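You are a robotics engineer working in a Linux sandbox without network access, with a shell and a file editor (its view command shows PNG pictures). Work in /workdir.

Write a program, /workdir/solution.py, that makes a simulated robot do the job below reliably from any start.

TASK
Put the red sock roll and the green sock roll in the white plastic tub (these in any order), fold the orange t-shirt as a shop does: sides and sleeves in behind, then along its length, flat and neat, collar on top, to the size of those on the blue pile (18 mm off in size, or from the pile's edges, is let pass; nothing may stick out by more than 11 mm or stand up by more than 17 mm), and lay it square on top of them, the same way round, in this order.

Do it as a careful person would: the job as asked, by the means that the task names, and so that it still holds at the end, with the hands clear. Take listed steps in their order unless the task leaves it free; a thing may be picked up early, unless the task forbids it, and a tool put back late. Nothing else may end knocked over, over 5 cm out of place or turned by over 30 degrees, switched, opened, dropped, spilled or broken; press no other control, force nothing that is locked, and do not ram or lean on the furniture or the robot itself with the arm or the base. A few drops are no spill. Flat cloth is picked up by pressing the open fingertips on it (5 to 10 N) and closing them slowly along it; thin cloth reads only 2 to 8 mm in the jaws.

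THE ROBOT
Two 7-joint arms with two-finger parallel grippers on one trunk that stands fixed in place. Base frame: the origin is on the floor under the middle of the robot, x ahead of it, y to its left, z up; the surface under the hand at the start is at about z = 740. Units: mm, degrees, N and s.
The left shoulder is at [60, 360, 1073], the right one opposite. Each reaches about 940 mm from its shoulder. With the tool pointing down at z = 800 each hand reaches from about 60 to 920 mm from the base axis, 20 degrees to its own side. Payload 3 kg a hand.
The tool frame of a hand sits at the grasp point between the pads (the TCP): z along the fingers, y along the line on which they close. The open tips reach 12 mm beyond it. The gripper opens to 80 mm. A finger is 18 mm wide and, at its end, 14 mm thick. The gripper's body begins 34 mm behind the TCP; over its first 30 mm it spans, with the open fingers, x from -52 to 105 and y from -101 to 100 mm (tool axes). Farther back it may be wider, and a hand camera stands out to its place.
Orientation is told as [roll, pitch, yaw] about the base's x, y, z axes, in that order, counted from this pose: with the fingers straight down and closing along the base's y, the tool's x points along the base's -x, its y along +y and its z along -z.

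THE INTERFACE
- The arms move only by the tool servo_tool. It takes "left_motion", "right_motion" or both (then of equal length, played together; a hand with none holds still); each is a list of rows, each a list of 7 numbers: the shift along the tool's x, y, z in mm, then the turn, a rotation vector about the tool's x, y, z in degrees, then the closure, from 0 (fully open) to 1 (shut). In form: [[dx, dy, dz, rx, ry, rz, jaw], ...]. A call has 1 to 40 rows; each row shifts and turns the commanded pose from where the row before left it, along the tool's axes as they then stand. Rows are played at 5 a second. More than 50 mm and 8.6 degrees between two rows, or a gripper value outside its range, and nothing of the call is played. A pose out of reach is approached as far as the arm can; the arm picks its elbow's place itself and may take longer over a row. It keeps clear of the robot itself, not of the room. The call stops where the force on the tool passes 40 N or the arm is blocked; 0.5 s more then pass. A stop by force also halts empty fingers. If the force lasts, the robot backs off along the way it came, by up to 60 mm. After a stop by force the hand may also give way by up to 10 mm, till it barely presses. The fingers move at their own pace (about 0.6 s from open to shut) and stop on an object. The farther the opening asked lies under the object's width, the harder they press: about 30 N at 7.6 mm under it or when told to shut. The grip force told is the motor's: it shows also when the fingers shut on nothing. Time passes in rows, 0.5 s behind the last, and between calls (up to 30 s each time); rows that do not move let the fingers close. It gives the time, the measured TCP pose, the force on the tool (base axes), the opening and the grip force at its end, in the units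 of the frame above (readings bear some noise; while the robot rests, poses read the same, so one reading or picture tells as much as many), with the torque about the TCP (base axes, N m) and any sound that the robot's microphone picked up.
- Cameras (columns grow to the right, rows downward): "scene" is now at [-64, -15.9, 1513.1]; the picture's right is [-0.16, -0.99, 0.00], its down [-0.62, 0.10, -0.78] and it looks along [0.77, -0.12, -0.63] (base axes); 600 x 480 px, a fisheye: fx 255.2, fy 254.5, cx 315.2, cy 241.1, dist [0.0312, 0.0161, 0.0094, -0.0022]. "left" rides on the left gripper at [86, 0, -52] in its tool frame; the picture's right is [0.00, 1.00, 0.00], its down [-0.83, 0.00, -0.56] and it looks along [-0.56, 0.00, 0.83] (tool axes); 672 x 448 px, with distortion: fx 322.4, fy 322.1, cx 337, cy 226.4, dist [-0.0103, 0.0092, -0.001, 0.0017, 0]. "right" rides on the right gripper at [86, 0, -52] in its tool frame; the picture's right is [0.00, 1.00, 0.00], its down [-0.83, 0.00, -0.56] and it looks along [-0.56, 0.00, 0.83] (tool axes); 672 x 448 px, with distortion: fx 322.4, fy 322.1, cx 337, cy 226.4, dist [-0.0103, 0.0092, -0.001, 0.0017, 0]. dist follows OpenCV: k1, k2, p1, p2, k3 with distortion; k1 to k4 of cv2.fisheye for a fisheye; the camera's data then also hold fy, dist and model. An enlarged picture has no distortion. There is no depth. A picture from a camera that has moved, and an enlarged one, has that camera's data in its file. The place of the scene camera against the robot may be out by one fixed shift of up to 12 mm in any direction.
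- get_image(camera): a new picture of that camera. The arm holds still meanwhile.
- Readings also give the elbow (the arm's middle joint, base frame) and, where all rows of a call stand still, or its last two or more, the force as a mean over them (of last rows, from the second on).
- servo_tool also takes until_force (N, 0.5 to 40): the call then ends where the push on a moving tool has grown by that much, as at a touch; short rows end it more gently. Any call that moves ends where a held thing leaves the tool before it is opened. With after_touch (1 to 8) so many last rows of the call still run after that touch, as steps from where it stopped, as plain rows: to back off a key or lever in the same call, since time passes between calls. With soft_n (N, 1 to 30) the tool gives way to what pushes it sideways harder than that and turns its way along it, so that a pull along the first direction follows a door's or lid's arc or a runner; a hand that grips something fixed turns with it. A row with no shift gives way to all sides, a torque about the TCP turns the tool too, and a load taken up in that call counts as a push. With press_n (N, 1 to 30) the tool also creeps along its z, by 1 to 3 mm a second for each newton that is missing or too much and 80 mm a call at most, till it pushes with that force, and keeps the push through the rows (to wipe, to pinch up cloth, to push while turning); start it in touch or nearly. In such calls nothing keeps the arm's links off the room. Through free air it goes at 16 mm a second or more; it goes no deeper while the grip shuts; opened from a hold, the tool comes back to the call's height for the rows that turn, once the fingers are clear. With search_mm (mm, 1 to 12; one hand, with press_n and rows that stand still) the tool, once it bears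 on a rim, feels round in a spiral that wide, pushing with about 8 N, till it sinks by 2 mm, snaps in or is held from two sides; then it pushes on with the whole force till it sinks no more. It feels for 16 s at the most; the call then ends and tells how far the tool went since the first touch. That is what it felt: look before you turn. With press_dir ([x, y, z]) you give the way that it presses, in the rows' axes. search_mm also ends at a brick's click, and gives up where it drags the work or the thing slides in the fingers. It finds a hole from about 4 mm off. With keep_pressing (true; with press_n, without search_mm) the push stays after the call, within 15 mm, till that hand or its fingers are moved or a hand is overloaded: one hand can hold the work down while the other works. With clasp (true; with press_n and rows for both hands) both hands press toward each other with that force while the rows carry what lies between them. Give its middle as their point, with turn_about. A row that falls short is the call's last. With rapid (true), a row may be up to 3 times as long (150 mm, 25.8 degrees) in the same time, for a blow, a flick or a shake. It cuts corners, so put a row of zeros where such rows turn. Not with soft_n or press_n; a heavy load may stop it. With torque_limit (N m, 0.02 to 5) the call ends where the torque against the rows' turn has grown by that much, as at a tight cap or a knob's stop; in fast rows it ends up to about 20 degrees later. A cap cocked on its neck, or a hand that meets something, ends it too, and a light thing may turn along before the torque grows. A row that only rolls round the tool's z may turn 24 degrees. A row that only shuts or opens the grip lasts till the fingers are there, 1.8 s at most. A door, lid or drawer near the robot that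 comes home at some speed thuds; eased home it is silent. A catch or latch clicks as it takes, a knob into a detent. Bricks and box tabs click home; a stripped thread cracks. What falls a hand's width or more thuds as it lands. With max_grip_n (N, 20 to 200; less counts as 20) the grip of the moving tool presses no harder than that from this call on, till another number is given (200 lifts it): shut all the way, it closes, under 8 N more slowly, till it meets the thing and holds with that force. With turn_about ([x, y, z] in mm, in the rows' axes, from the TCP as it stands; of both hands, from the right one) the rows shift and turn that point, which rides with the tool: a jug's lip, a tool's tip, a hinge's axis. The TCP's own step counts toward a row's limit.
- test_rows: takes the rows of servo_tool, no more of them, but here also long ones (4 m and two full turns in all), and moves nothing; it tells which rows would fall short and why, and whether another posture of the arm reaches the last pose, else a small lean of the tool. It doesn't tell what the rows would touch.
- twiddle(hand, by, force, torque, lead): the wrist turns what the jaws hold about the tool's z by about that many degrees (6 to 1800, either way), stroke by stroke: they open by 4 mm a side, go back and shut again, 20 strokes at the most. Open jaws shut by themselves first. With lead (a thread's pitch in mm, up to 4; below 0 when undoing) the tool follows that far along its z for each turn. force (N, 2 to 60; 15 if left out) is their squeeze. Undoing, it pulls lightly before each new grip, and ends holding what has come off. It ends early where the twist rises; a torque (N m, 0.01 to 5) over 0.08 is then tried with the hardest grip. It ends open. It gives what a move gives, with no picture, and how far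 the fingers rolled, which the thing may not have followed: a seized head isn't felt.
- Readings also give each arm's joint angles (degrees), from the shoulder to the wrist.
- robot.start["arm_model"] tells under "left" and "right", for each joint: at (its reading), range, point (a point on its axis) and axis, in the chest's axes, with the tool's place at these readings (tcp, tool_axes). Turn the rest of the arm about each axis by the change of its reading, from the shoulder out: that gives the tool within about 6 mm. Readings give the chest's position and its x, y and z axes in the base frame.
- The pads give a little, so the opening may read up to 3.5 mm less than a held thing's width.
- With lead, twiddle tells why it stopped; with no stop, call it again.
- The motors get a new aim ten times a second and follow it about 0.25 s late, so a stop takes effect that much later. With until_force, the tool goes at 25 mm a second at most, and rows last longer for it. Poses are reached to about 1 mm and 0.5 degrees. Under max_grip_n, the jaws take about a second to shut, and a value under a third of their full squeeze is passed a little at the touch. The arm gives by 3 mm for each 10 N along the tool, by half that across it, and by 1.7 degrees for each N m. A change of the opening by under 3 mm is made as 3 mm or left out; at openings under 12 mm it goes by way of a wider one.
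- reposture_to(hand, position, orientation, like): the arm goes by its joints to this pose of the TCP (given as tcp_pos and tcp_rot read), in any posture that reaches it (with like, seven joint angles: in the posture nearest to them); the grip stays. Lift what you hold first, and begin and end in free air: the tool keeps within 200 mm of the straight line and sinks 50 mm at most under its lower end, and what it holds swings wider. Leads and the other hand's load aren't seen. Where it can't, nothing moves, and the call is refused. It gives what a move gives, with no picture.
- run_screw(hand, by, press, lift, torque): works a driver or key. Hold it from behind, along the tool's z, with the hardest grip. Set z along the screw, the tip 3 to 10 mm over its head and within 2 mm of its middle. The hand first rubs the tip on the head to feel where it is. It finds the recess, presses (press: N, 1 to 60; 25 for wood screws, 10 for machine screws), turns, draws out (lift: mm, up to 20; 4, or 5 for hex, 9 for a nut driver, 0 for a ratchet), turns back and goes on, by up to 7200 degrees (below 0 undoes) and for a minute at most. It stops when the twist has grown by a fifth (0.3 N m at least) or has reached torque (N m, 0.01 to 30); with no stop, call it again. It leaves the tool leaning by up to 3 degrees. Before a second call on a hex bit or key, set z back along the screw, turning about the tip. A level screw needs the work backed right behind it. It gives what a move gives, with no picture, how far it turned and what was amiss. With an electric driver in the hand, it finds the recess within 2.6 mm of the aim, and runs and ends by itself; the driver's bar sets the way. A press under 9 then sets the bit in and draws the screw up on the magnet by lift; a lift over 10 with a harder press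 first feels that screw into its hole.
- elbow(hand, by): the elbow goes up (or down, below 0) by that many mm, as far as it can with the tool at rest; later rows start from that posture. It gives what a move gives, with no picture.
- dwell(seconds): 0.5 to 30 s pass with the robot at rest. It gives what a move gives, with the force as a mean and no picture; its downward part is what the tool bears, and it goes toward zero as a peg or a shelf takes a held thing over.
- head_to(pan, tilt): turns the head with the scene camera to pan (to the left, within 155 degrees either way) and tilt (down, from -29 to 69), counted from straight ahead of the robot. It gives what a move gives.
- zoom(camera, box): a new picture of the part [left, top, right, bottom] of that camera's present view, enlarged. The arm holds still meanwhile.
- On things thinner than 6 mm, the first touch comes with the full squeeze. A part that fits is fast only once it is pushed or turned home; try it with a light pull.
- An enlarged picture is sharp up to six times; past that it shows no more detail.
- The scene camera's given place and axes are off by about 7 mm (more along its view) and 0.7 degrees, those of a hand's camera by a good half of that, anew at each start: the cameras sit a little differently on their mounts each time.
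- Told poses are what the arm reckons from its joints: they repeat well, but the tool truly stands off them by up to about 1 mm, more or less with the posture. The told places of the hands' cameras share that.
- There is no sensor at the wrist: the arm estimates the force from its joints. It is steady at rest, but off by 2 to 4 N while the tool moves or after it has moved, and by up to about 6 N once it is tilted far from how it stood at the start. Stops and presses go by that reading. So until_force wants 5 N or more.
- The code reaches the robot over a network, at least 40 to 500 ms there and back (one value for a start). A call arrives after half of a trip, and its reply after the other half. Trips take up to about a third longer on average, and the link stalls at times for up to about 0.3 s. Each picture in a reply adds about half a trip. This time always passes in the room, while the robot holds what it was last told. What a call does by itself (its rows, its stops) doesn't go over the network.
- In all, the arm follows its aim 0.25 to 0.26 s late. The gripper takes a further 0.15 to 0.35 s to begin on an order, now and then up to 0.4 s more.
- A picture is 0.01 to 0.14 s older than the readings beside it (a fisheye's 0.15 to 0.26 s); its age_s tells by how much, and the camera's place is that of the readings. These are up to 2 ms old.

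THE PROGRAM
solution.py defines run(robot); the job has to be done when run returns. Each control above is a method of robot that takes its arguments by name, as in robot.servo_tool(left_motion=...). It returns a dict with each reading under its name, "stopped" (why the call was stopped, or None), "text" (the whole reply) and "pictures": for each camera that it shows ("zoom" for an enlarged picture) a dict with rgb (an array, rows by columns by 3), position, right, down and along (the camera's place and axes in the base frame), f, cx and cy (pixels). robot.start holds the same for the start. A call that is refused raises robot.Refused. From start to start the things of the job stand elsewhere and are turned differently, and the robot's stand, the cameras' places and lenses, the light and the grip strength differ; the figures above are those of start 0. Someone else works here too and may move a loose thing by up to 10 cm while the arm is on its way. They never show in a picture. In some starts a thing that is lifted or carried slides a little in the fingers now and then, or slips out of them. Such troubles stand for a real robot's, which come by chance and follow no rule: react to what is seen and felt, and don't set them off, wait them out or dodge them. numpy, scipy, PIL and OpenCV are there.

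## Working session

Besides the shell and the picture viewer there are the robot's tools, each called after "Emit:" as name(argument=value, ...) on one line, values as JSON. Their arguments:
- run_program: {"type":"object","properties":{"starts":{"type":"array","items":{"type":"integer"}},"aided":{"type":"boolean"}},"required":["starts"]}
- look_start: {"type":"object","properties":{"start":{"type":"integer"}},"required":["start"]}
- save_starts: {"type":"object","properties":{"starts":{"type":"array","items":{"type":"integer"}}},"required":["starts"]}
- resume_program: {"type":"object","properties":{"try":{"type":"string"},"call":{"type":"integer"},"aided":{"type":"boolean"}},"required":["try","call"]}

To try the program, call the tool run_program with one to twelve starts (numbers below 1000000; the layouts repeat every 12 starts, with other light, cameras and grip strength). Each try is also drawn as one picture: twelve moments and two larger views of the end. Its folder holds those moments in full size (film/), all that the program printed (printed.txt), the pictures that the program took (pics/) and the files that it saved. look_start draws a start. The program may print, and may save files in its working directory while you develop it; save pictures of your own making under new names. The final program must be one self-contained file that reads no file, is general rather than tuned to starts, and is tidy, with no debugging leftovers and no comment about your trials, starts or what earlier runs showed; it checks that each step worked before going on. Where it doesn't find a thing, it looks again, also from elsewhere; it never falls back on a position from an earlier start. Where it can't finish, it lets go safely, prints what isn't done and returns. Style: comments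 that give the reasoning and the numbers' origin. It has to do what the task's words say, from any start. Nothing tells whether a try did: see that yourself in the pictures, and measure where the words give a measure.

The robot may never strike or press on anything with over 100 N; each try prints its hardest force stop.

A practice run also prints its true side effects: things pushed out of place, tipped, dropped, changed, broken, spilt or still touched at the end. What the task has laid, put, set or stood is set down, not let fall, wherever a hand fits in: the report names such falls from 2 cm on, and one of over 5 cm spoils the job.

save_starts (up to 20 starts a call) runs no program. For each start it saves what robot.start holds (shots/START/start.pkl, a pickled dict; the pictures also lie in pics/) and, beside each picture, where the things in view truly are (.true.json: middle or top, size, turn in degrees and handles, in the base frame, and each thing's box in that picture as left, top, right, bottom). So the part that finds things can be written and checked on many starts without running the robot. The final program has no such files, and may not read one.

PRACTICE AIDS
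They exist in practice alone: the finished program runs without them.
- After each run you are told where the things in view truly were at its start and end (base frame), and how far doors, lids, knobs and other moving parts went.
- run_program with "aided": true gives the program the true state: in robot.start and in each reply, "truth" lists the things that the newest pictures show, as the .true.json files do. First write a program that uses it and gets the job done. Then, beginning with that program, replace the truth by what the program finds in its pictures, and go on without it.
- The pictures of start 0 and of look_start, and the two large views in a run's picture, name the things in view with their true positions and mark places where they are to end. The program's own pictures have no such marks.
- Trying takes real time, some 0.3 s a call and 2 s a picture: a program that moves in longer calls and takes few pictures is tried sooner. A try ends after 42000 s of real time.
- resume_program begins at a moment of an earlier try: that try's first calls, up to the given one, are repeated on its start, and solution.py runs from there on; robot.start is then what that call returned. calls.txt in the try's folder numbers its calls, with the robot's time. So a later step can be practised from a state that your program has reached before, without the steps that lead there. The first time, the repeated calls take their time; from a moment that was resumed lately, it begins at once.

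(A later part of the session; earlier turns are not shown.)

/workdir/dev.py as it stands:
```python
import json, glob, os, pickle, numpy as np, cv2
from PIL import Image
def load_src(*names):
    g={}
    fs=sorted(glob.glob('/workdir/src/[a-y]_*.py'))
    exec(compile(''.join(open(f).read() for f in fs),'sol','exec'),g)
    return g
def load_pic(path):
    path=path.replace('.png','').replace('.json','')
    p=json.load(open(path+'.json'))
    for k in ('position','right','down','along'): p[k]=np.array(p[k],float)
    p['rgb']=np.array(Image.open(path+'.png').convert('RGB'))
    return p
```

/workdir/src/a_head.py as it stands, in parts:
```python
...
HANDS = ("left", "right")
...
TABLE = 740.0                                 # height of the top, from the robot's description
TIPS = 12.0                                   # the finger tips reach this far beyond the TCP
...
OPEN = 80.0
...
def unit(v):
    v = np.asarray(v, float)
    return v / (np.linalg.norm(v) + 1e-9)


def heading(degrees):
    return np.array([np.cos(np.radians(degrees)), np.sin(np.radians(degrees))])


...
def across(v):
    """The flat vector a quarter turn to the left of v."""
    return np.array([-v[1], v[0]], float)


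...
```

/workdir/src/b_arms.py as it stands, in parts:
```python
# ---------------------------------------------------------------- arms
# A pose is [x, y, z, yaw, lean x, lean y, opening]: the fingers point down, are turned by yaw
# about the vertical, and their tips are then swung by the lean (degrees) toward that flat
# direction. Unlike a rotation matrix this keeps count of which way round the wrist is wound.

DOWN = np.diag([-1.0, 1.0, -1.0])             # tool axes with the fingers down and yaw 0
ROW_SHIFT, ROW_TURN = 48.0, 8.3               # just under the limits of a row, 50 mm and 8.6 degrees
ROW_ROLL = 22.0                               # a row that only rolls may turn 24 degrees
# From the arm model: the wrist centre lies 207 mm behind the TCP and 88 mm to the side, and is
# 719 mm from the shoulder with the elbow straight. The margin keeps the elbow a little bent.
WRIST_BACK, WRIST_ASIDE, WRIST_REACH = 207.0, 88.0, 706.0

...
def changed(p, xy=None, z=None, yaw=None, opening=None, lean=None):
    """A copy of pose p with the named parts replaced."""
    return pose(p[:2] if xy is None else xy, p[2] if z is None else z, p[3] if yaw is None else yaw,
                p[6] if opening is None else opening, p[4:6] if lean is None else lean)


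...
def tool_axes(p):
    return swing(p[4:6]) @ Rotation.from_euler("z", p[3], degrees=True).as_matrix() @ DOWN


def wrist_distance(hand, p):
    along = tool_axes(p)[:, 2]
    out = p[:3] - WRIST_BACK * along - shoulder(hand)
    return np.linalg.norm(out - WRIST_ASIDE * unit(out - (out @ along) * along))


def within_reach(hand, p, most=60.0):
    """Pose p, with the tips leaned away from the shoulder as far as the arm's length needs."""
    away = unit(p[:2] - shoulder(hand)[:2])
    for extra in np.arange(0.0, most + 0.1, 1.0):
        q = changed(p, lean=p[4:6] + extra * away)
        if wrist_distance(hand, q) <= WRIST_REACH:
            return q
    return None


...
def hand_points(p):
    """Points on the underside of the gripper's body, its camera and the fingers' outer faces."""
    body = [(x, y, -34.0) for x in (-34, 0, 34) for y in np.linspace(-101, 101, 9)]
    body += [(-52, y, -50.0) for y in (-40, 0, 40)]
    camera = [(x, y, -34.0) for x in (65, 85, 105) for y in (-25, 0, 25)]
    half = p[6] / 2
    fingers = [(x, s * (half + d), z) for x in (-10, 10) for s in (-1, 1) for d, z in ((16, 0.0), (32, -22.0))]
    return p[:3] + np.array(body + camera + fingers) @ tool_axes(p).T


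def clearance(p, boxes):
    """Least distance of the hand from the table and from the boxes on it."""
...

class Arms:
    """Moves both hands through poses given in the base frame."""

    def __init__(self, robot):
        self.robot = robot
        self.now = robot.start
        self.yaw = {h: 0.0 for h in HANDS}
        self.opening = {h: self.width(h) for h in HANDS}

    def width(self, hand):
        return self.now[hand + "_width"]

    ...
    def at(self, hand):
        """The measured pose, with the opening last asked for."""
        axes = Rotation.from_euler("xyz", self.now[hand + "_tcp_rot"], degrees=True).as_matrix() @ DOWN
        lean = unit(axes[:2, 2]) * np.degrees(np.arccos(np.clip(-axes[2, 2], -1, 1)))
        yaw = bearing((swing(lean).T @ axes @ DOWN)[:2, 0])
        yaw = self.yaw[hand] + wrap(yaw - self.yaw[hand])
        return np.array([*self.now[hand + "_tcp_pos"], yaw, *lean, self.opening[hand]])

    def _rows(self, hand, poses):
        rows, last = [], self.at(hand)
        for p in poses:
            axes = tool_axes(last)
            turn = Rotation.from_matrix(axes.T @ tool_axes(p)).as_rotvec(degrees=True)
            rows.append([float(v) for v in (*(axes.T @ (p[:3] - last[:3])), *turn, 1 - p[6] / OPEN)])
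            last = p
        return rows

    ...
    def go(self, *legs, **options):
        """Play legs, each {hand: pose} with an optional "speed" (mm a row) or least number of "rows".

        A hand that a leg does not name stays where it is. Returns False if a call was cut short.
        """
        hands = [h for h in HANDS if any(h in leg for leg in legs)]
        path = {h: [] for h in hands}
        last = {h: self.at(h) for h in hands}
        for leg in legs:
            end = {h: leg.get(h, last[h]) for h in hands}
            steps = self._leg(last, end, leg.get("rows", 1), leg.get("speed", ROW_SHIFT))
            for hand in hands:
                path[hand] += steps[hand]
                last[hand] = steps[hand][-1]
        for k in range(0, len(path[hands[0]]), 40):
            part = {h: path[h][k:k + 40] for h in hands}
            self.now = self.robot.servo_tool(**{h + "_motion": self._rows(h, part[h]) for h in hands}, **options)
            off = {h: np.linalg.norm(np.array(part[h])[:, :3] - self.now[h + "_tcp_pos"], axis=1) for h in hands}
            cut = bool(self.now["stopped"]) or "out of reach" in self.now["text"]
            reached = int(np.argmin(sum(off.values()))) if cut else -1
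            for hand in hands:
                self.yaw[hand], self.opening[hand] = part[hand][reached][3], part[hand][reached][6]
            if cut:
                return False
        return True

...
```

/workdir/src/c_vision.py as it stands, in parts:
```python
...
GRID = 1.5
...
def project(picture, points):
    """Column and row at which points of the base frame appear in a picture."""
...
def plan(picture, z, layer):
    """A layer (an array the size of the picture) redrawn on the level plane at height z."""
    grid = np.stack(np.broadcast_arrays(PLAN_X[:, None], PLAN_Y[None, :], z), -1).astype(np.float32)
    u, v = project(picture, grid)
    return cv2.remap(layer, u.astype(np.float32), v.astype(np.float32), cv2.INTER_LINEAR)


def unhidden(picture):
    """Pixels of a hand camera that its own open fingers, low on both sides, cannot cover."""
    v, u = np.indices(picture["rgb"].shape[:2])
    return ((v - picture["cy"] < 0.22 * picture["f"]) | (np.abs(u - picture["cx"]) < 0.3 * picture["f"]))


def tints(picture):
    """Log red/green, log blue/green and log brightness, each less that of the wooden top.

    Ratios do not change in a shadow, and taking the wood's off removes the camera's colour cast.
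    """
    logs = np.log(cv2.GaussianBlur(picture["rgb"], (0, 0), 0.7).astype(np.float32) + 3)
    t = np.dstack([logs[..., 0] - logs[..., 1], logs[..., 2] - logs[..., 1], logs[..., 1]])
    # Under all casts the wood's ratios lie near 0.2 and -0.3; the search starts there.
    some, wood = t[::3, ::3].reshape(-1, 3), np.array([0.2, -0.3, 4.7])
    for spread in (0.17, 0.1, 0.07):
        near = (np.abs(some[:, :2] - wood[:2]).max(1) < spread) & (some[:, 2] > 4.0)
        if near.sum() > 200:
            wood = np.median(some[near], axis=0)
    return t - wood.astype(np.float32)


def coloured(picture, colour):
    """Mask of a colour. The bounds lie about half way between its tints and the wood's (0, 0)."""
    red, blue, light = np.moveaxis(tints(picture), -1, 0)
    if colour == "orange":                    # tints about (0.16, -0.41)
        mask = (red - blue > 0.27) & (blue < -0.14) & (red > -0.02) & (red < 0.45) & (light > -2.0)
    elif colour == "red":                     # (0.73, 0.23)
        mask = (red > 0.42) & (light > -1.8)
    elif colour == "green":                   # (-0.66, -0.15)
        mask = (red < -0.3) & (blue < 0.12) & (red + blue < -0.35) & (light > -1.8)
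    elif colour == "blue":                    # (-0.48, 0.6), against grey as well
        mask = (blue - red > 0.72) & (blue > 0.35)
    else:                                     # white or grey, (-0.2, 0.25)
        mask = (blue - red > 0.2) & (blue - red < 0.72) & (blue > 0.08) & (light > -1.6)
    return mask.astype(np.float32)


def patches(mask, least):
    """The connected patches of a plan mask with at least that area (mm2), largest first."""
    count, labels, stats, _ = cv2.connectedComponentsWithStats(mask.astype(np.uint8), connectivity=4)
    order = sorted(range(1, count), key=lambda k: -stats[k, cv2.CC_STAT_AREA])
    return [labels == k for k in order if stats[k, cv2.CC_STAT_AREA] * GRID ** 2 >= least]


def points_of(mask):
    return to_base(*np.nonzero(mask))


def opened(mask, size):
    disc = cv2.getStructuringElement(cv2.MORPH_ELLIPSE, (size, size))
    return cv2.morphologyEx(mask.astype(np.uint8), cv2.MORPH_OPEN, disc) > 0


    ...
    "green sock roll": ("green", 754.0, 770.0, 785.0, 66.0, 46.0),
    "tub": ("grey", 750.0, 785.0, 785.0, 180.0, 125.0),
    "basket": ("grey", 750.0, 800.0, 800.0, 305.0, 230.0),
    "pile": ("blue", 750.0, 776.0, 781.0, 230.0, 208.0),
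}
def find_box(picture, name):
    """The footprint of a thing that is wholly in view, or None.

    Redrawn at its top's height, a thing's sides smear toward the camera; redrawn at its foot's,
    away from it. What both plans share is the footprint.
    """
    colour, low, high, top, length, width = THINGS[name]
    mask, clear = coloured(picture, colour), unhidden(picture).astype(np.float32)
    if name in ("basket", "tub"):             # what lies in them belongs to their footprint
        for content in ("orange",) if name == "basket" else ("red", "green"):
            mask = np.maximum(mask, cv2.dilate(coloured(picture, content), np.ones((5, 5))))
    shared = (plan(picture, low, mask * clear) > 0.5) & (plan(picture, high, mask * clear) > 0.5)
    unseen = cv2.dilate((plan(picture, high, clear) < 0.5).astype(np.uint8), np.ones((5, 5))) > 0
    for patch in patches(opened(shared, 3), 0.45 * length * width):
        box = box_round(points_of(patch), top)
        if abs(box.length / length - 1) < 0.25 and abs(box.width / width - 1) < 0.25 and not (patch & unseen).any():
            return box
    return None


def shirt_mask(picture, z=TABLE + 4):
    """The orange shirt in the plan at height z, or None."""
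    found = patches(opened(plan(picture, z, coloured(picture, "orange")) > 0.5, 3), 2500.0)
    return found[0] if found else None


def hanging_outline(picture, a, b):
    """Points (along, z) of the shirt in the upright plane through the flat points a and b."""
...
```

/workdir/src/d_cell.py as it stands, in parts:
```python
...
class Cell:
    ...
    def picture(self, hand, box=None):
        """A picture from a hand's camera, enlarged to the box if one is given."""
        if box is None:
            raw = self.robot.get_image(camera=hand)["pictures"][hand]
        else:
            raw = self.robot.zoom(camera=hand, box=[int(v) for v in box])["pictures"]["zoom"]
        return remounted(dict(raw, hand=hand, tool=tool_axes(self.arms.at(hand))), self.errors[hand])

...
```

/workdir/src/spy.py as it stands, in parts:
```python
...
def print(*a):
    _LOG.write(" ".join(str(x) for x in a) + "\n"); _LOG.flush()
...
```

View /workdir/view/a.png

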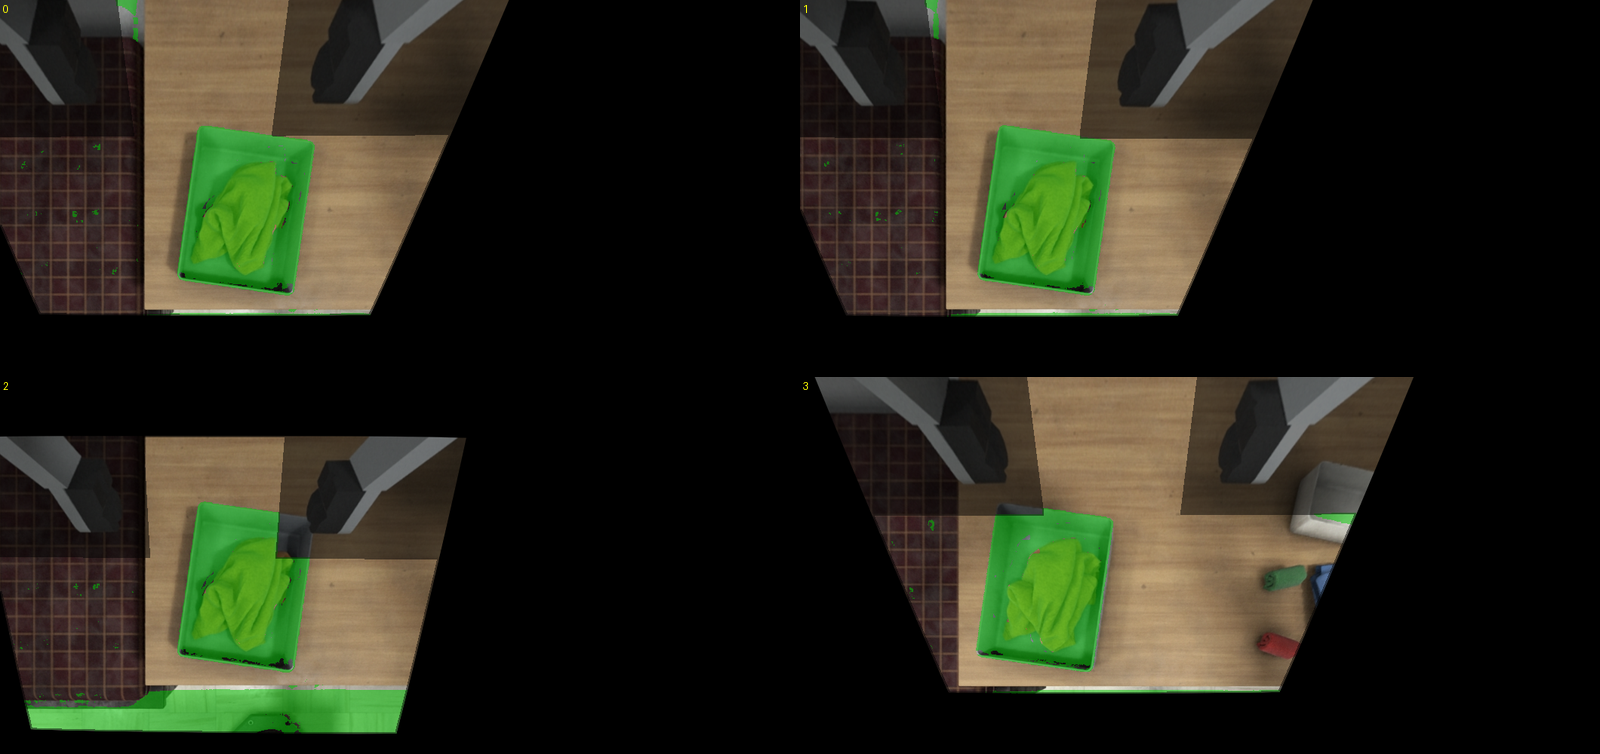

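```bash
cd /workdir && head -8 runs/007_start2/calls.txt | cut -c1-150; sed -n '68,72p' runs/007_start2/calls.txt | cut -c1-150; cp -r src src_v1 && python3 - <<'E'
s=open('src/b_arms.py').read()
s=s.replace('''# A pose is [x, y, z, yaw, lean x, lean y, opening]: the fingers point down, are turned by yaw
# about the vertical, and their tips are then swung by the lean (degrees) toward that flat
# direction. Unlike a rotation matrix this keeps count of which way round the wrist is wound.
''','''# A pose is [x, y, z, yaw, lean x, lean y, opening]. The place is that between the finger tips.
# The fingers point down, are turned by yaw about the vertical, and their tips are then swung by
# the lean (degrees) toward that flat direction. Unlike a rotation matrix this keeps count of
# which way round the wrist is wound. The camera is on the side opposite to heading(yaw).
''')
s=s.replace('''ROW_SHIFT, ROW_TURN = 48.0, 8.3               # just under the limits of a row, 50 mm and 8.6 degrees
ROW_ROLL = 22.0                               # a row that only rolls may turn 24 degrees
# From the arm model: the wrist centre lies 207 mm behind the TCP and 88 mm to the side, and is''','''ROW_SHIFT, ROW_TURN = 47.0, 8.3               # just under the limits of a row, 50 mm and 8.6 degrees
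# From the arm model: the wrist centre lies 219 mm behind the tips and 88 mm to the side, and is''')
s=s.replace("WRIST_BACK, WRIST_ASIDE, WRIST_REACH = 207.0,","WRIST_BACK, WRIST_ASIDE, WRIST_REACH = 219.0,")
s=s.replace('''def wrist_distance(hand, p):''','''def tcp(p):
    return p[:3] - TIPS * tool_axes(p)[:, 2]


def wrist_distance(hand, p):''')
s=s.replace("def within_reach(hand, p, most=60.0):","def within_reach(hand, p, most=70.0):")
s=s.replace("return p[:3] + np.array(body + camera + fingers) @ tool_axes(p).T","return tcp(p) + np.array(body + camera + fingers) @ tool_axes(p).T")
s=s.replace("self.opening = {h: self.width(h) for h in HANDS}","self.opening = {h: min(self.width(h), OPEN) for h in HANDS}")
s=s.replace('''return np.array([*self.now[hand + "_tcp_pos"], yaw, *lean, self.opening[hand]])''','''return np.array([*(self.now[hand + "_tcp_pos"] + TIPS * axes[:, 2]), yaw, *lean, self.opening[hand]])''')
s=s.replace('''rows.append([float(v) for v in (*(axes.T @ (p[:3] - last[:3])), *turn, 1 - p[6] / OPEN)])''','''rows.append([float(v) for v in (*(axes.T @ (tcp(p) - tcp(last))), *turn, np.clip(1 - p[6] / OPEN, 0, 1))])''')
s=s.replace('''off = {h: np.linalg.norm(np.array(part[h])[:, :3] - self.now[h + "_tcp_pos"], axis=1) for h in hands}''','''off = {h: np.linalg.norm([tcp(p) - self.now[h + "_tcp_pos"] for p in part[h]], axis=1) for h in hands}''')
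s=s.replace('''self.yaw[hand], self.opening[hand] = part[hand][reached][3], part[hand][reached][6]''','''self.yaw[hand], self.opening[hand] = part[hand][reached][3], round(part[hand][reached][6], 3)''')
s=s.replace('''class Arms:''','''def fitted(hand, p, boxes, room=5.0):
    """Pose p with the least added lean that lets the arm reach it and keeps the hand clear, or None."""
    steps = np.arange(-48.0, 49.0, 4.0)
    for extra in sorted(((a, b) for a in steps for b in steps), key=lambda e: np.hypot(*e)):
        q = changed(p, lean=p[4:6] + extra)
        if wrist_distance(hand, q) <= WRIST_REACH and clearance(q, boxes) >= room:
            return q
    return None


class Arms:''')
open('src/b_arms.py','w').write(s)

s=open('src/c_vision.py').read()
s=s.replace('''    v, u = np.indices(picture["rgb"].shape[:2])
    return ((v - picture["cy"] < 0.22 * picture["f"]) | (np.abs(u - picture["cx"]) < 0.3 * picture["f"]))
''','''    v, u = np.indices(picture["rgb"].shape[:2])
    down, aside = (v - picture["cy"]) / picture["f"], np.abs(u - picture["cx"]) / picture["f"]
    return (down < 0.245) | (aside < 0.32) | (aside > 0.4 + down)
''')
old=s[s.index("    # Under all casts the wood's ratios"):s.index("    return t - wood.astype")]
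s=s.replace(old,'''    # The wood is sought among the pixels that show the plane of the top within the arms' reach.
    # Under all casts its ratios lie near 0.22 and -0.33, so the search starts there.
    u, v = project(picture, np.mgrid[560:1100:6, -450:350:6, TABLE:TABLE + 1].reshape(3, -1).T)
    seen = (u >= 0) & (u < t.shape[1]) & (v >= 0) & (v < t.shape[0])
    some, wood = t[v[seen].astype(int), u[seen].astype(int)], np.array([0.22, -0.33, 4.8])
    for spread in (0.13, 0.09, 0.06):
        near = (np.abs(some[:, :2] - wood[:2]).max(1) < spread) & (some[:, 2] > 4.0)
        if near.sum() > 50:
            wood = np.median(some[near], axis=0)
''')
s=s.replace('''    else:                                     # white or grey''','''    elif colour == "wood":
        mask = (np.abs(red) < 0.13) & (np.abs(blue) < 0.14) & (light > -1.0)
    else:                                     # white or grey''')
s=s.replace('''        if abs(box.length / length - 1) < 0.25 and abs(box.width / width - 1) < 0.25 and not (patch & unseen).any():
            return box''','''        # A thing that touches the edge of the view may be cut off, so its size must fit closely.
        allowed = 0.06 if (patch & unseen).any() else 0.25
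        if max(abs(box.length / length - 1), abs(box.width / width - 1)) < allowed:
            return box''')
s=s.replace('''"tub": ("grey", 750.0, 785.0, 785.0, 180.0, 125.0)''','''"tub": ("grey", 750.0, 785.0, 785.0, 182.0, 129.0)''').replace('305.0, 230.0','310.0, 234.0').replace("230.0, 208.0","226.0, 205.0")
s=s.replace('''def shirt_mask(''','''def table_edges(picture):
    """The least x and the greatest y of the top, as far as the picture shows it."""
    top = points_of(patches(opened(plan(picture, TABLE, coloured(picture, "wood")) > 0.5, 7), 0.0)[0])
    return np.percentile(top[:, 0], 0.3) - GRID, np.percentile(top[top[:, 0] < 900, 1], 99.7) + GRID


def shirt_mask(''')
open('src/c_vision.py','w').write(s)
E
cat > t_edges.py <<'E'
from dev import *
g=load_src(); globals().update({k:v for k,v in g.items() if not k.startswith('__')})
for s in (1,2,4,5,7,10):
    p=load_pic(sorted(glob.glob(f'runs/007_start{s}/pics/*left.png'))[4]); b=find_box(p,'basket')
    q=load_pic(sorted(glob.glob(f'runs/007_start{s}/pics/*right.png'))[4]); c=find_box(q,'pile')
    print(s,np.round(table_edges(p)),np.round(table_edges(q)),b and (np.round(b.middle),round(b.turn),round(b.length),round(b.width)),c and (np.round(c.middle),round(c.turn),round(c.length),round(c.width)))
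import re
for s in (1,2,4,7):
    L=open(f'runs/007_start{s}/log.txt').read().split('\n'); fs=[f for f in sorted(glob.glob(f'runs/007_start{s}/pics/*scene.png'))][1:3]
    k=[i for i,l in enumerate(L) if l.startswith('depth')][:2]
    for f,i in zip(fs,k):
        h=np.array(re.search(r'[LR]\[([-\d ]+)\]',L[i-2]).group(1).split(),float); T=np.array(eval(re.search(r'TRUTH (.*\]\])',L[i-1]).group(1)))
        o=hanging_outline(load_pic(f),h[:2],h[:2]+across(unit(h[:2]))); print(s,'depth',round(h[2]-o[:,1].min()),'truth',h[2]-T[:,2].min())
E
python3 t_edges.py
```

```text
1 1.1 s servo_tool
2 1.3 s get_image
3 4.4 s servo_tool
4 4.6 s get_image
5 8.1 s servo_tool
6 8.4 s get_image
7 13.7 s servo_tool
8 13.9 s get_image
68 151.2 s servo_tool
69 151.4 s get_image
70 151.9 s get_image
1 [532. 536.] [524. 171.] (array([737., 332.]), -4, 305, 232) (array([ 678., -381.]), 7, 232, 208)
2 [524. 387.] [536. 104.] (array([701., 204.]), 2, 308, 234) (array([ 685., -527.]), -6, 228, 203)
4 [532. 430.] [524. 164.] (array([723., 268.]), -11, 312, 237) (array([ 668., -484.]), -4, 230, 206)
5 [526. 483.] [534. 138.] (array([732., 262.]), -8, 315, 238) (array([ 684., -412.]), 4, 227, 205)
7 [526. 532.] [524. 170.] (array([731., 317.]), -7, 314, 238) (array([ 689., -398.]), 9, 228, 204)
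10 [528. 576.] [532. 176.] (array([717., 409.]), 9, 311, 236) (array([ 678., -338.]), 0, 231, 207)
1 depth 191 truth 238.0
1 depth 286 truth 321.0
2 depth 204 truth 250.0
2 depth 568 truth 552.0
4 depth 220 truth 246.0
4 depth 573 truth 531.0
7 depth 214 truth 244.0
7 depth 503 truth 532.0
```

```bash
cd /workdir && ls && wc -l src/*.py && cat build.sh && cat src/a_head.py src/b_arms.py
```

```text
__pycache__
build.sh
colstat.py
dev.py
kin.py
mont.py
pics
planview.py
runs
shots
solution.py
src
src_v1
start0
t1.py
t_edges.py
t_find.py
t_hang.py
t_tub.py
t_wood.py
view
   62 src/a_head.py
  175 src/b_arms.py
  117 src/base0.py
  248 src/c_vision.py
   74 src/d_cell.py
  102 src/e_socks.py
   55 src/f_cloth.py
   33 src/spy.py
    1 src/starts.py
   16 src/x1.py
   19 src/x2.py
   36 src/x3.py
   58 src/x4.py
  996 total
#!/bin/sh
# build.sh tail.py [more]  -> dev solution with logging
cd /workdir; cat src/[a-y]_*.py "$@" src/spy.py > solution.py; python3 -m py_compile solution.py
"""Put two sock rolls in the tub, fold the orange t-shirt and lay it on the blue pile."""
import cv2
import numpy as np
from scipy.optimize import least_squares
from scipy.spatial.transform import Rotation

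HANDS = ("left", "right")
OTHER = {"left": "right", "right": "left"}
SIDE = {"left": 1.0, "right": -1.0}           # sign of the arm's side along the base's y

TABLE = 740.0                                 # height of the top, from the robot's description
TIPS = 12.0                                   # the finger tips reach this far beyond the TCP
SHUT = 0.0                                    # jaw openings are given in mm throughout
OPEN = 80.0


class Trouble(Exception):
    """A step did not work and there is no safe way to go on with it."""


def unit(v):
    v = np.asarray(v, float)
    return v / (np.linalg.norm(v) + 1e-9)


def heading(degrees):
    return np.array([np.cos(np.radians(degrees)), np.sin(np.radians(degrees))])


def bearing(v):
    return float(np.degrees(np.arctan2(v[1], v[0])))


def across(v):
    """The flat vector a quarter turn to the left of v."""
    return np.array([-v[1], v[0]], float)


def wrap(degrees, period=360.0):
    return (degrees + period / 2) % period - period / 2


class Box:
    """An upright box on the table: middle, bearing of its length, length, width, top height."""

    def __init__(self, middle, turn, length, width, top):
        self.middle, self.turn = np.asarray(middle, float), turn
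        self.length, self.width, self.top = length, width, top

    def local(self, points):
        d = np.asarray(points, float)[..., :2] - self.middle
        return d @ heading(self.turn), d @ across(heading(self.turn))

    def gap(self, points):
        """Flat distance of points from the box, below zero inside it."""
        a, b = self.local(points)
        a, b = np.abs(a) - self.length / 2, np.abs(b) - self.width / 2
        return np.hypot(np.maximum(a, 0), np.maximum(b, 0)) + np.minimum(np.maximum(a, b), 0)

    def corners(self):
        a, b = heading(self.turn) * self.length / 2, across(heading(self.turn)) * self.width / 2
        return self.middle + np.array([a + b, a - b, -a - b, -a + b])


# ---------------------------------------------------------------- arms
# A pose is [x, y, z, yaw, lean x, lean y, opening]. The place is that between the finger tips.
# The fingers point down, are turned by yaw about the vertical, and their tips are then swung by
# the lean (degrees) toward that flat direction. Unlike a rotation matrix this keeps count of
# which way round the wrist is wound. The camera is on the side opposite to heading(yaw).

DOWN = np.diag([-1.0, 1.0, -1.0])             # tool axes with the fingers down and yaw 0
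ROW_SHIFT, ROW_TURN = 47.0, 8.3               # just under the limits of a row, 50 mm and 8.6 degrees
# From the arm model: the wrist centre lies 219 mm behind the tips and 88 mm to the side, and is
# 719 mm from the shoulder with the elbow straight. The margin keeps the elbow a little bent.
WRIST_BACK, WRIST_ASIDE, WRIST_REACH = 219.0, 88.0, 706.0


def shoulder(hand):
    return np.array([60.0, 360.0 * SIDE[hand], 1073.0])


def pose(xy, z, yaw=0.0, opening=OPEN, lean=(0.0, 0.0)):
    return np.array([xy[0], xy[1], z, yaw, lean[0], lean[1], opening], float)


def changed(p, xy=None, z=None, yaw=None, opening=None, lean=None):
    """A copy of pose p with the named parts replaced."""
    return pose(p[:2] if xy is None else xy, p[2] if z is None else z, p[3] if yaw is None else yaw,
                p[6] if opening is None else opening, p[4:6] if lean is None else lean)


def swing(lean):
    return Rotation.from_rotvec([lean[1], -lean[0], 0.0], degrees=True).as_matrix()


def tool_axes(p):
    return swing(p[4:6]) @ Rotation.from_euler("z", p[3], degrees=True).as_matrix() @ DOWN


def tcp(p):
    return p[:3] - TIPS * tool_axes(p)[:, 2]


def wrist_distance(hand, p):
    along = tool_axes(p)[:, 2]
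    out = p[:3] - WRIST_BACK * along - shoulder(hand)
    return np.linalg.norm(out - WRIST_ASIDE * unit(out - (out @ along) * along))


def within_reach(hand, p, most=70.0):
    """Pose p, with the tips leaned away from the shoulder as far as the arm's length needs."""
    away = unit(p[:2] - shoulder(hand)[:2])
    for extra in np.arange(0.0, most + 0.1, 1.0):
        q = changed(p, lean=p[4:6] + extra * away)
        if wrist_distance(hand, q) <= WRIST_REACH:
            return q
    return None


def yaw_fits(hand, xy, yaw):
    """The last joint turns 209 degrees one way and 119 the other, counted from the arm's plane."""
    turn = (yaw - bearing(np.asarray(xy) - shoulder(hand)[:2])) * SIDE[hand]
    return -197.0 < turn < 107.0


def hand_points(p):
    """Points on the underside of the gripper's body, its camera and the fingers' outer faces."""
    body = [(x, y, -34.0) for x in (-34, 0, 34) for y in np.linspace(-101, 101, 9)]
    body += [(-52, y, -50.0) for y in (-40, 0, 40)]
    camera = [(x, y, -34.0) for x in (65, 85, 105) for y in (-25, 0, 25)]
    half = p[6] / 2
    fingers = [(x, s * (half + d), z) for x in (-10, 10) for s in (-1, 1) for d, z in ((16, 0.0), (32, -22.0))]
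    return tcp(p) + np.array(body + camera + fingers) @ tool_axes(p).T


def clearance(p, boxes):
    """Least distance of the hand from the table and from the boxes on it."""
    points = hand_points(p)
    least = points[:, 2].min() - TABLE
    for box in boxes:
        least = min(least, np.maximum(box.gap(points), points[:, 2] - box.top).min())
    return least


def fitted(hand, p, boxes, room=5.0):
    """Pose p with the least added lean that lets the arm reach it and keeps the hand clear, or None."""
    steps = np.arange(-48.0, 49.0, 4.0)
    for extra in sorted(((a, b) for a in steps for b in steps), key=lambda e: np.hypot(*e)):
        q = changed(p, lean=p[4:6] + extra)
        if wrist_distance(hand, q) <= WRIST_REACH and clearance(q, boxes) >= room:
            return q
    return None


class Arms:
    """Moves both hands through poses given in the base frame."""

    def __init__(self, robot):
        self.robot = robot
        self.now = robot.start
        self.yaw = {h: 0.0 for h in HANDS}
        self.opening = {h: min(self.width(h), OPEN) for h in HANDS}

    def width(self, hand):
        return self.now[hand + "_width"]

    def force(self, hand):
        return np.array(self.now[hand + "_ft_force"], float)

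    def holds(self, hand):
        """Cloth reads 2 to 8 mm in shut jaws, empty ones read 0."""
        return self.opening[hand] == SHUT and self.width(hand) > 0.8

    def at(self, hand):
        """The measured pose, with the opening last asked for."""
        axes = Rotation.from_euler("xyz", self.now[hand + "_tcp_rot"], degrees=True).as_matrix() @ DOWN
        lean = unit(axes[:2, 2]) * np.degrees(np.arccos(np.clip(-axes[2, 2], -1, 1)))
        yaw = bearing((swing(lean).T @ axes @ DOWN)[:2, 0])
        yaw = self.yaw[hand] + wrap(yaw - self.yaw[hand])
        return np.array([*(self.now[hand + "_tcp_pos"] + TIPS * axes[:, 2]), yaw, *lean, self.opening[hand]])

    def _rows(self, hand, poses):
        rows, last = [], self.at(hand)
        for p in poses:
            axes = tool_axes(last)
            turn = Rotation.from_matrix(axes.T @ tool_axes(p)).as_rotvec(degrees=True)
            rows.append([float(v) for v in (*(axes.T @ (tcp(p) - tcp(last))), *turn, np.clip(1 - p[6] / OPEN, 0, 1))])
            last = p
        return rows

    def _leg(self, begin, end, rows, speed):
        """Equal steps for all hands from one set of poses to the next, each within a row's limits."""
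        for hand in begin:
            rows = max(rows, int(np.ceil(np.linalg.norm(end[hand][:3] - begin[hand][:3]) / speed)))
        while True:
            steps = {}
            for hand in begin:
                line = [begin[hand] + (end[hand] - begin[hand]) * k / rows for k in range(rows + 1)]
                steps[hand] = [line[0]] + [within_reach(hand, p) for p in line[1:]]
                if any(p is None for p in steps[hand]):
                    raise Trouble("the %s hand cannot reach %s" % (hand, np.round(end[hand][:3])))
            turn = max(np.degrees(Rotation.from_matrix(tool_axes(p).T @ tool_axes(q)).magnitude())
                       for s in steps.values() for p, q in zip(s, s[1:]))
            wound = max(abs(end[h][3] - begin[h][3]) / rows for h in begin)
            if max(turn, wound) <= ROW_TURN or rows > 60:
                return {hand: s[1:] for hand, s in steps.items()}
            rows += 1

    def go(self, *legs, **options):
        """Play legs, each {hand: pose} with an optional "speed" (mm a row) or least number of "rows".

        A hand that a leg does not name stays where it is. Returns False if a call was cut short.
        """
        hands = [h for h in HANDS if any(h in leg for leg in legs)]
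        path = {h: [] for h in hands}
        last = {h: self.at(h) for h in hands}
        for leg in legs:
            end = {h: leg.get(h, last[h]) for h in hands}
            steps = self._leg(last, end, leg.get("rows", 1), leg.get("speed", ROW_SHIFT))
            for hand in hands:
                path[hand] += steps[hand]
                last[hand] = steps[hand][-1]
        for k in range(0, len(path[hands[0]]), 40):
            part = {h: path[h][k:k + 40] for h in hands}
            self.now = self.robot.servo_tool(**{h + "_motion": self._rows(h, part[h]) for h in hands}, **options)
            off = {h: np.linalg.norm([tcp(p) - self.now[h + "_tcp_pos"] for p in part[h]], axis=1) for h in hands}
            cut = bool(self.now["stopped"]) or "out of reach" in self.now["text"]
            reached = int(np.argmin(sum(off.values()))) if cut else -1
            for hand in hands:
                self.yaw[hand], self.opening[hand] = part[hand][reached][3], round(part[hand][reached][6], 3)
            if cut:
                return False
        return True

    def must(self, *legs, **options):
        if not self.go(*legs, **options):
            raise Trouble("a move was cut short: %s" % (self.now["stopped"] or "out of reach"))
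```

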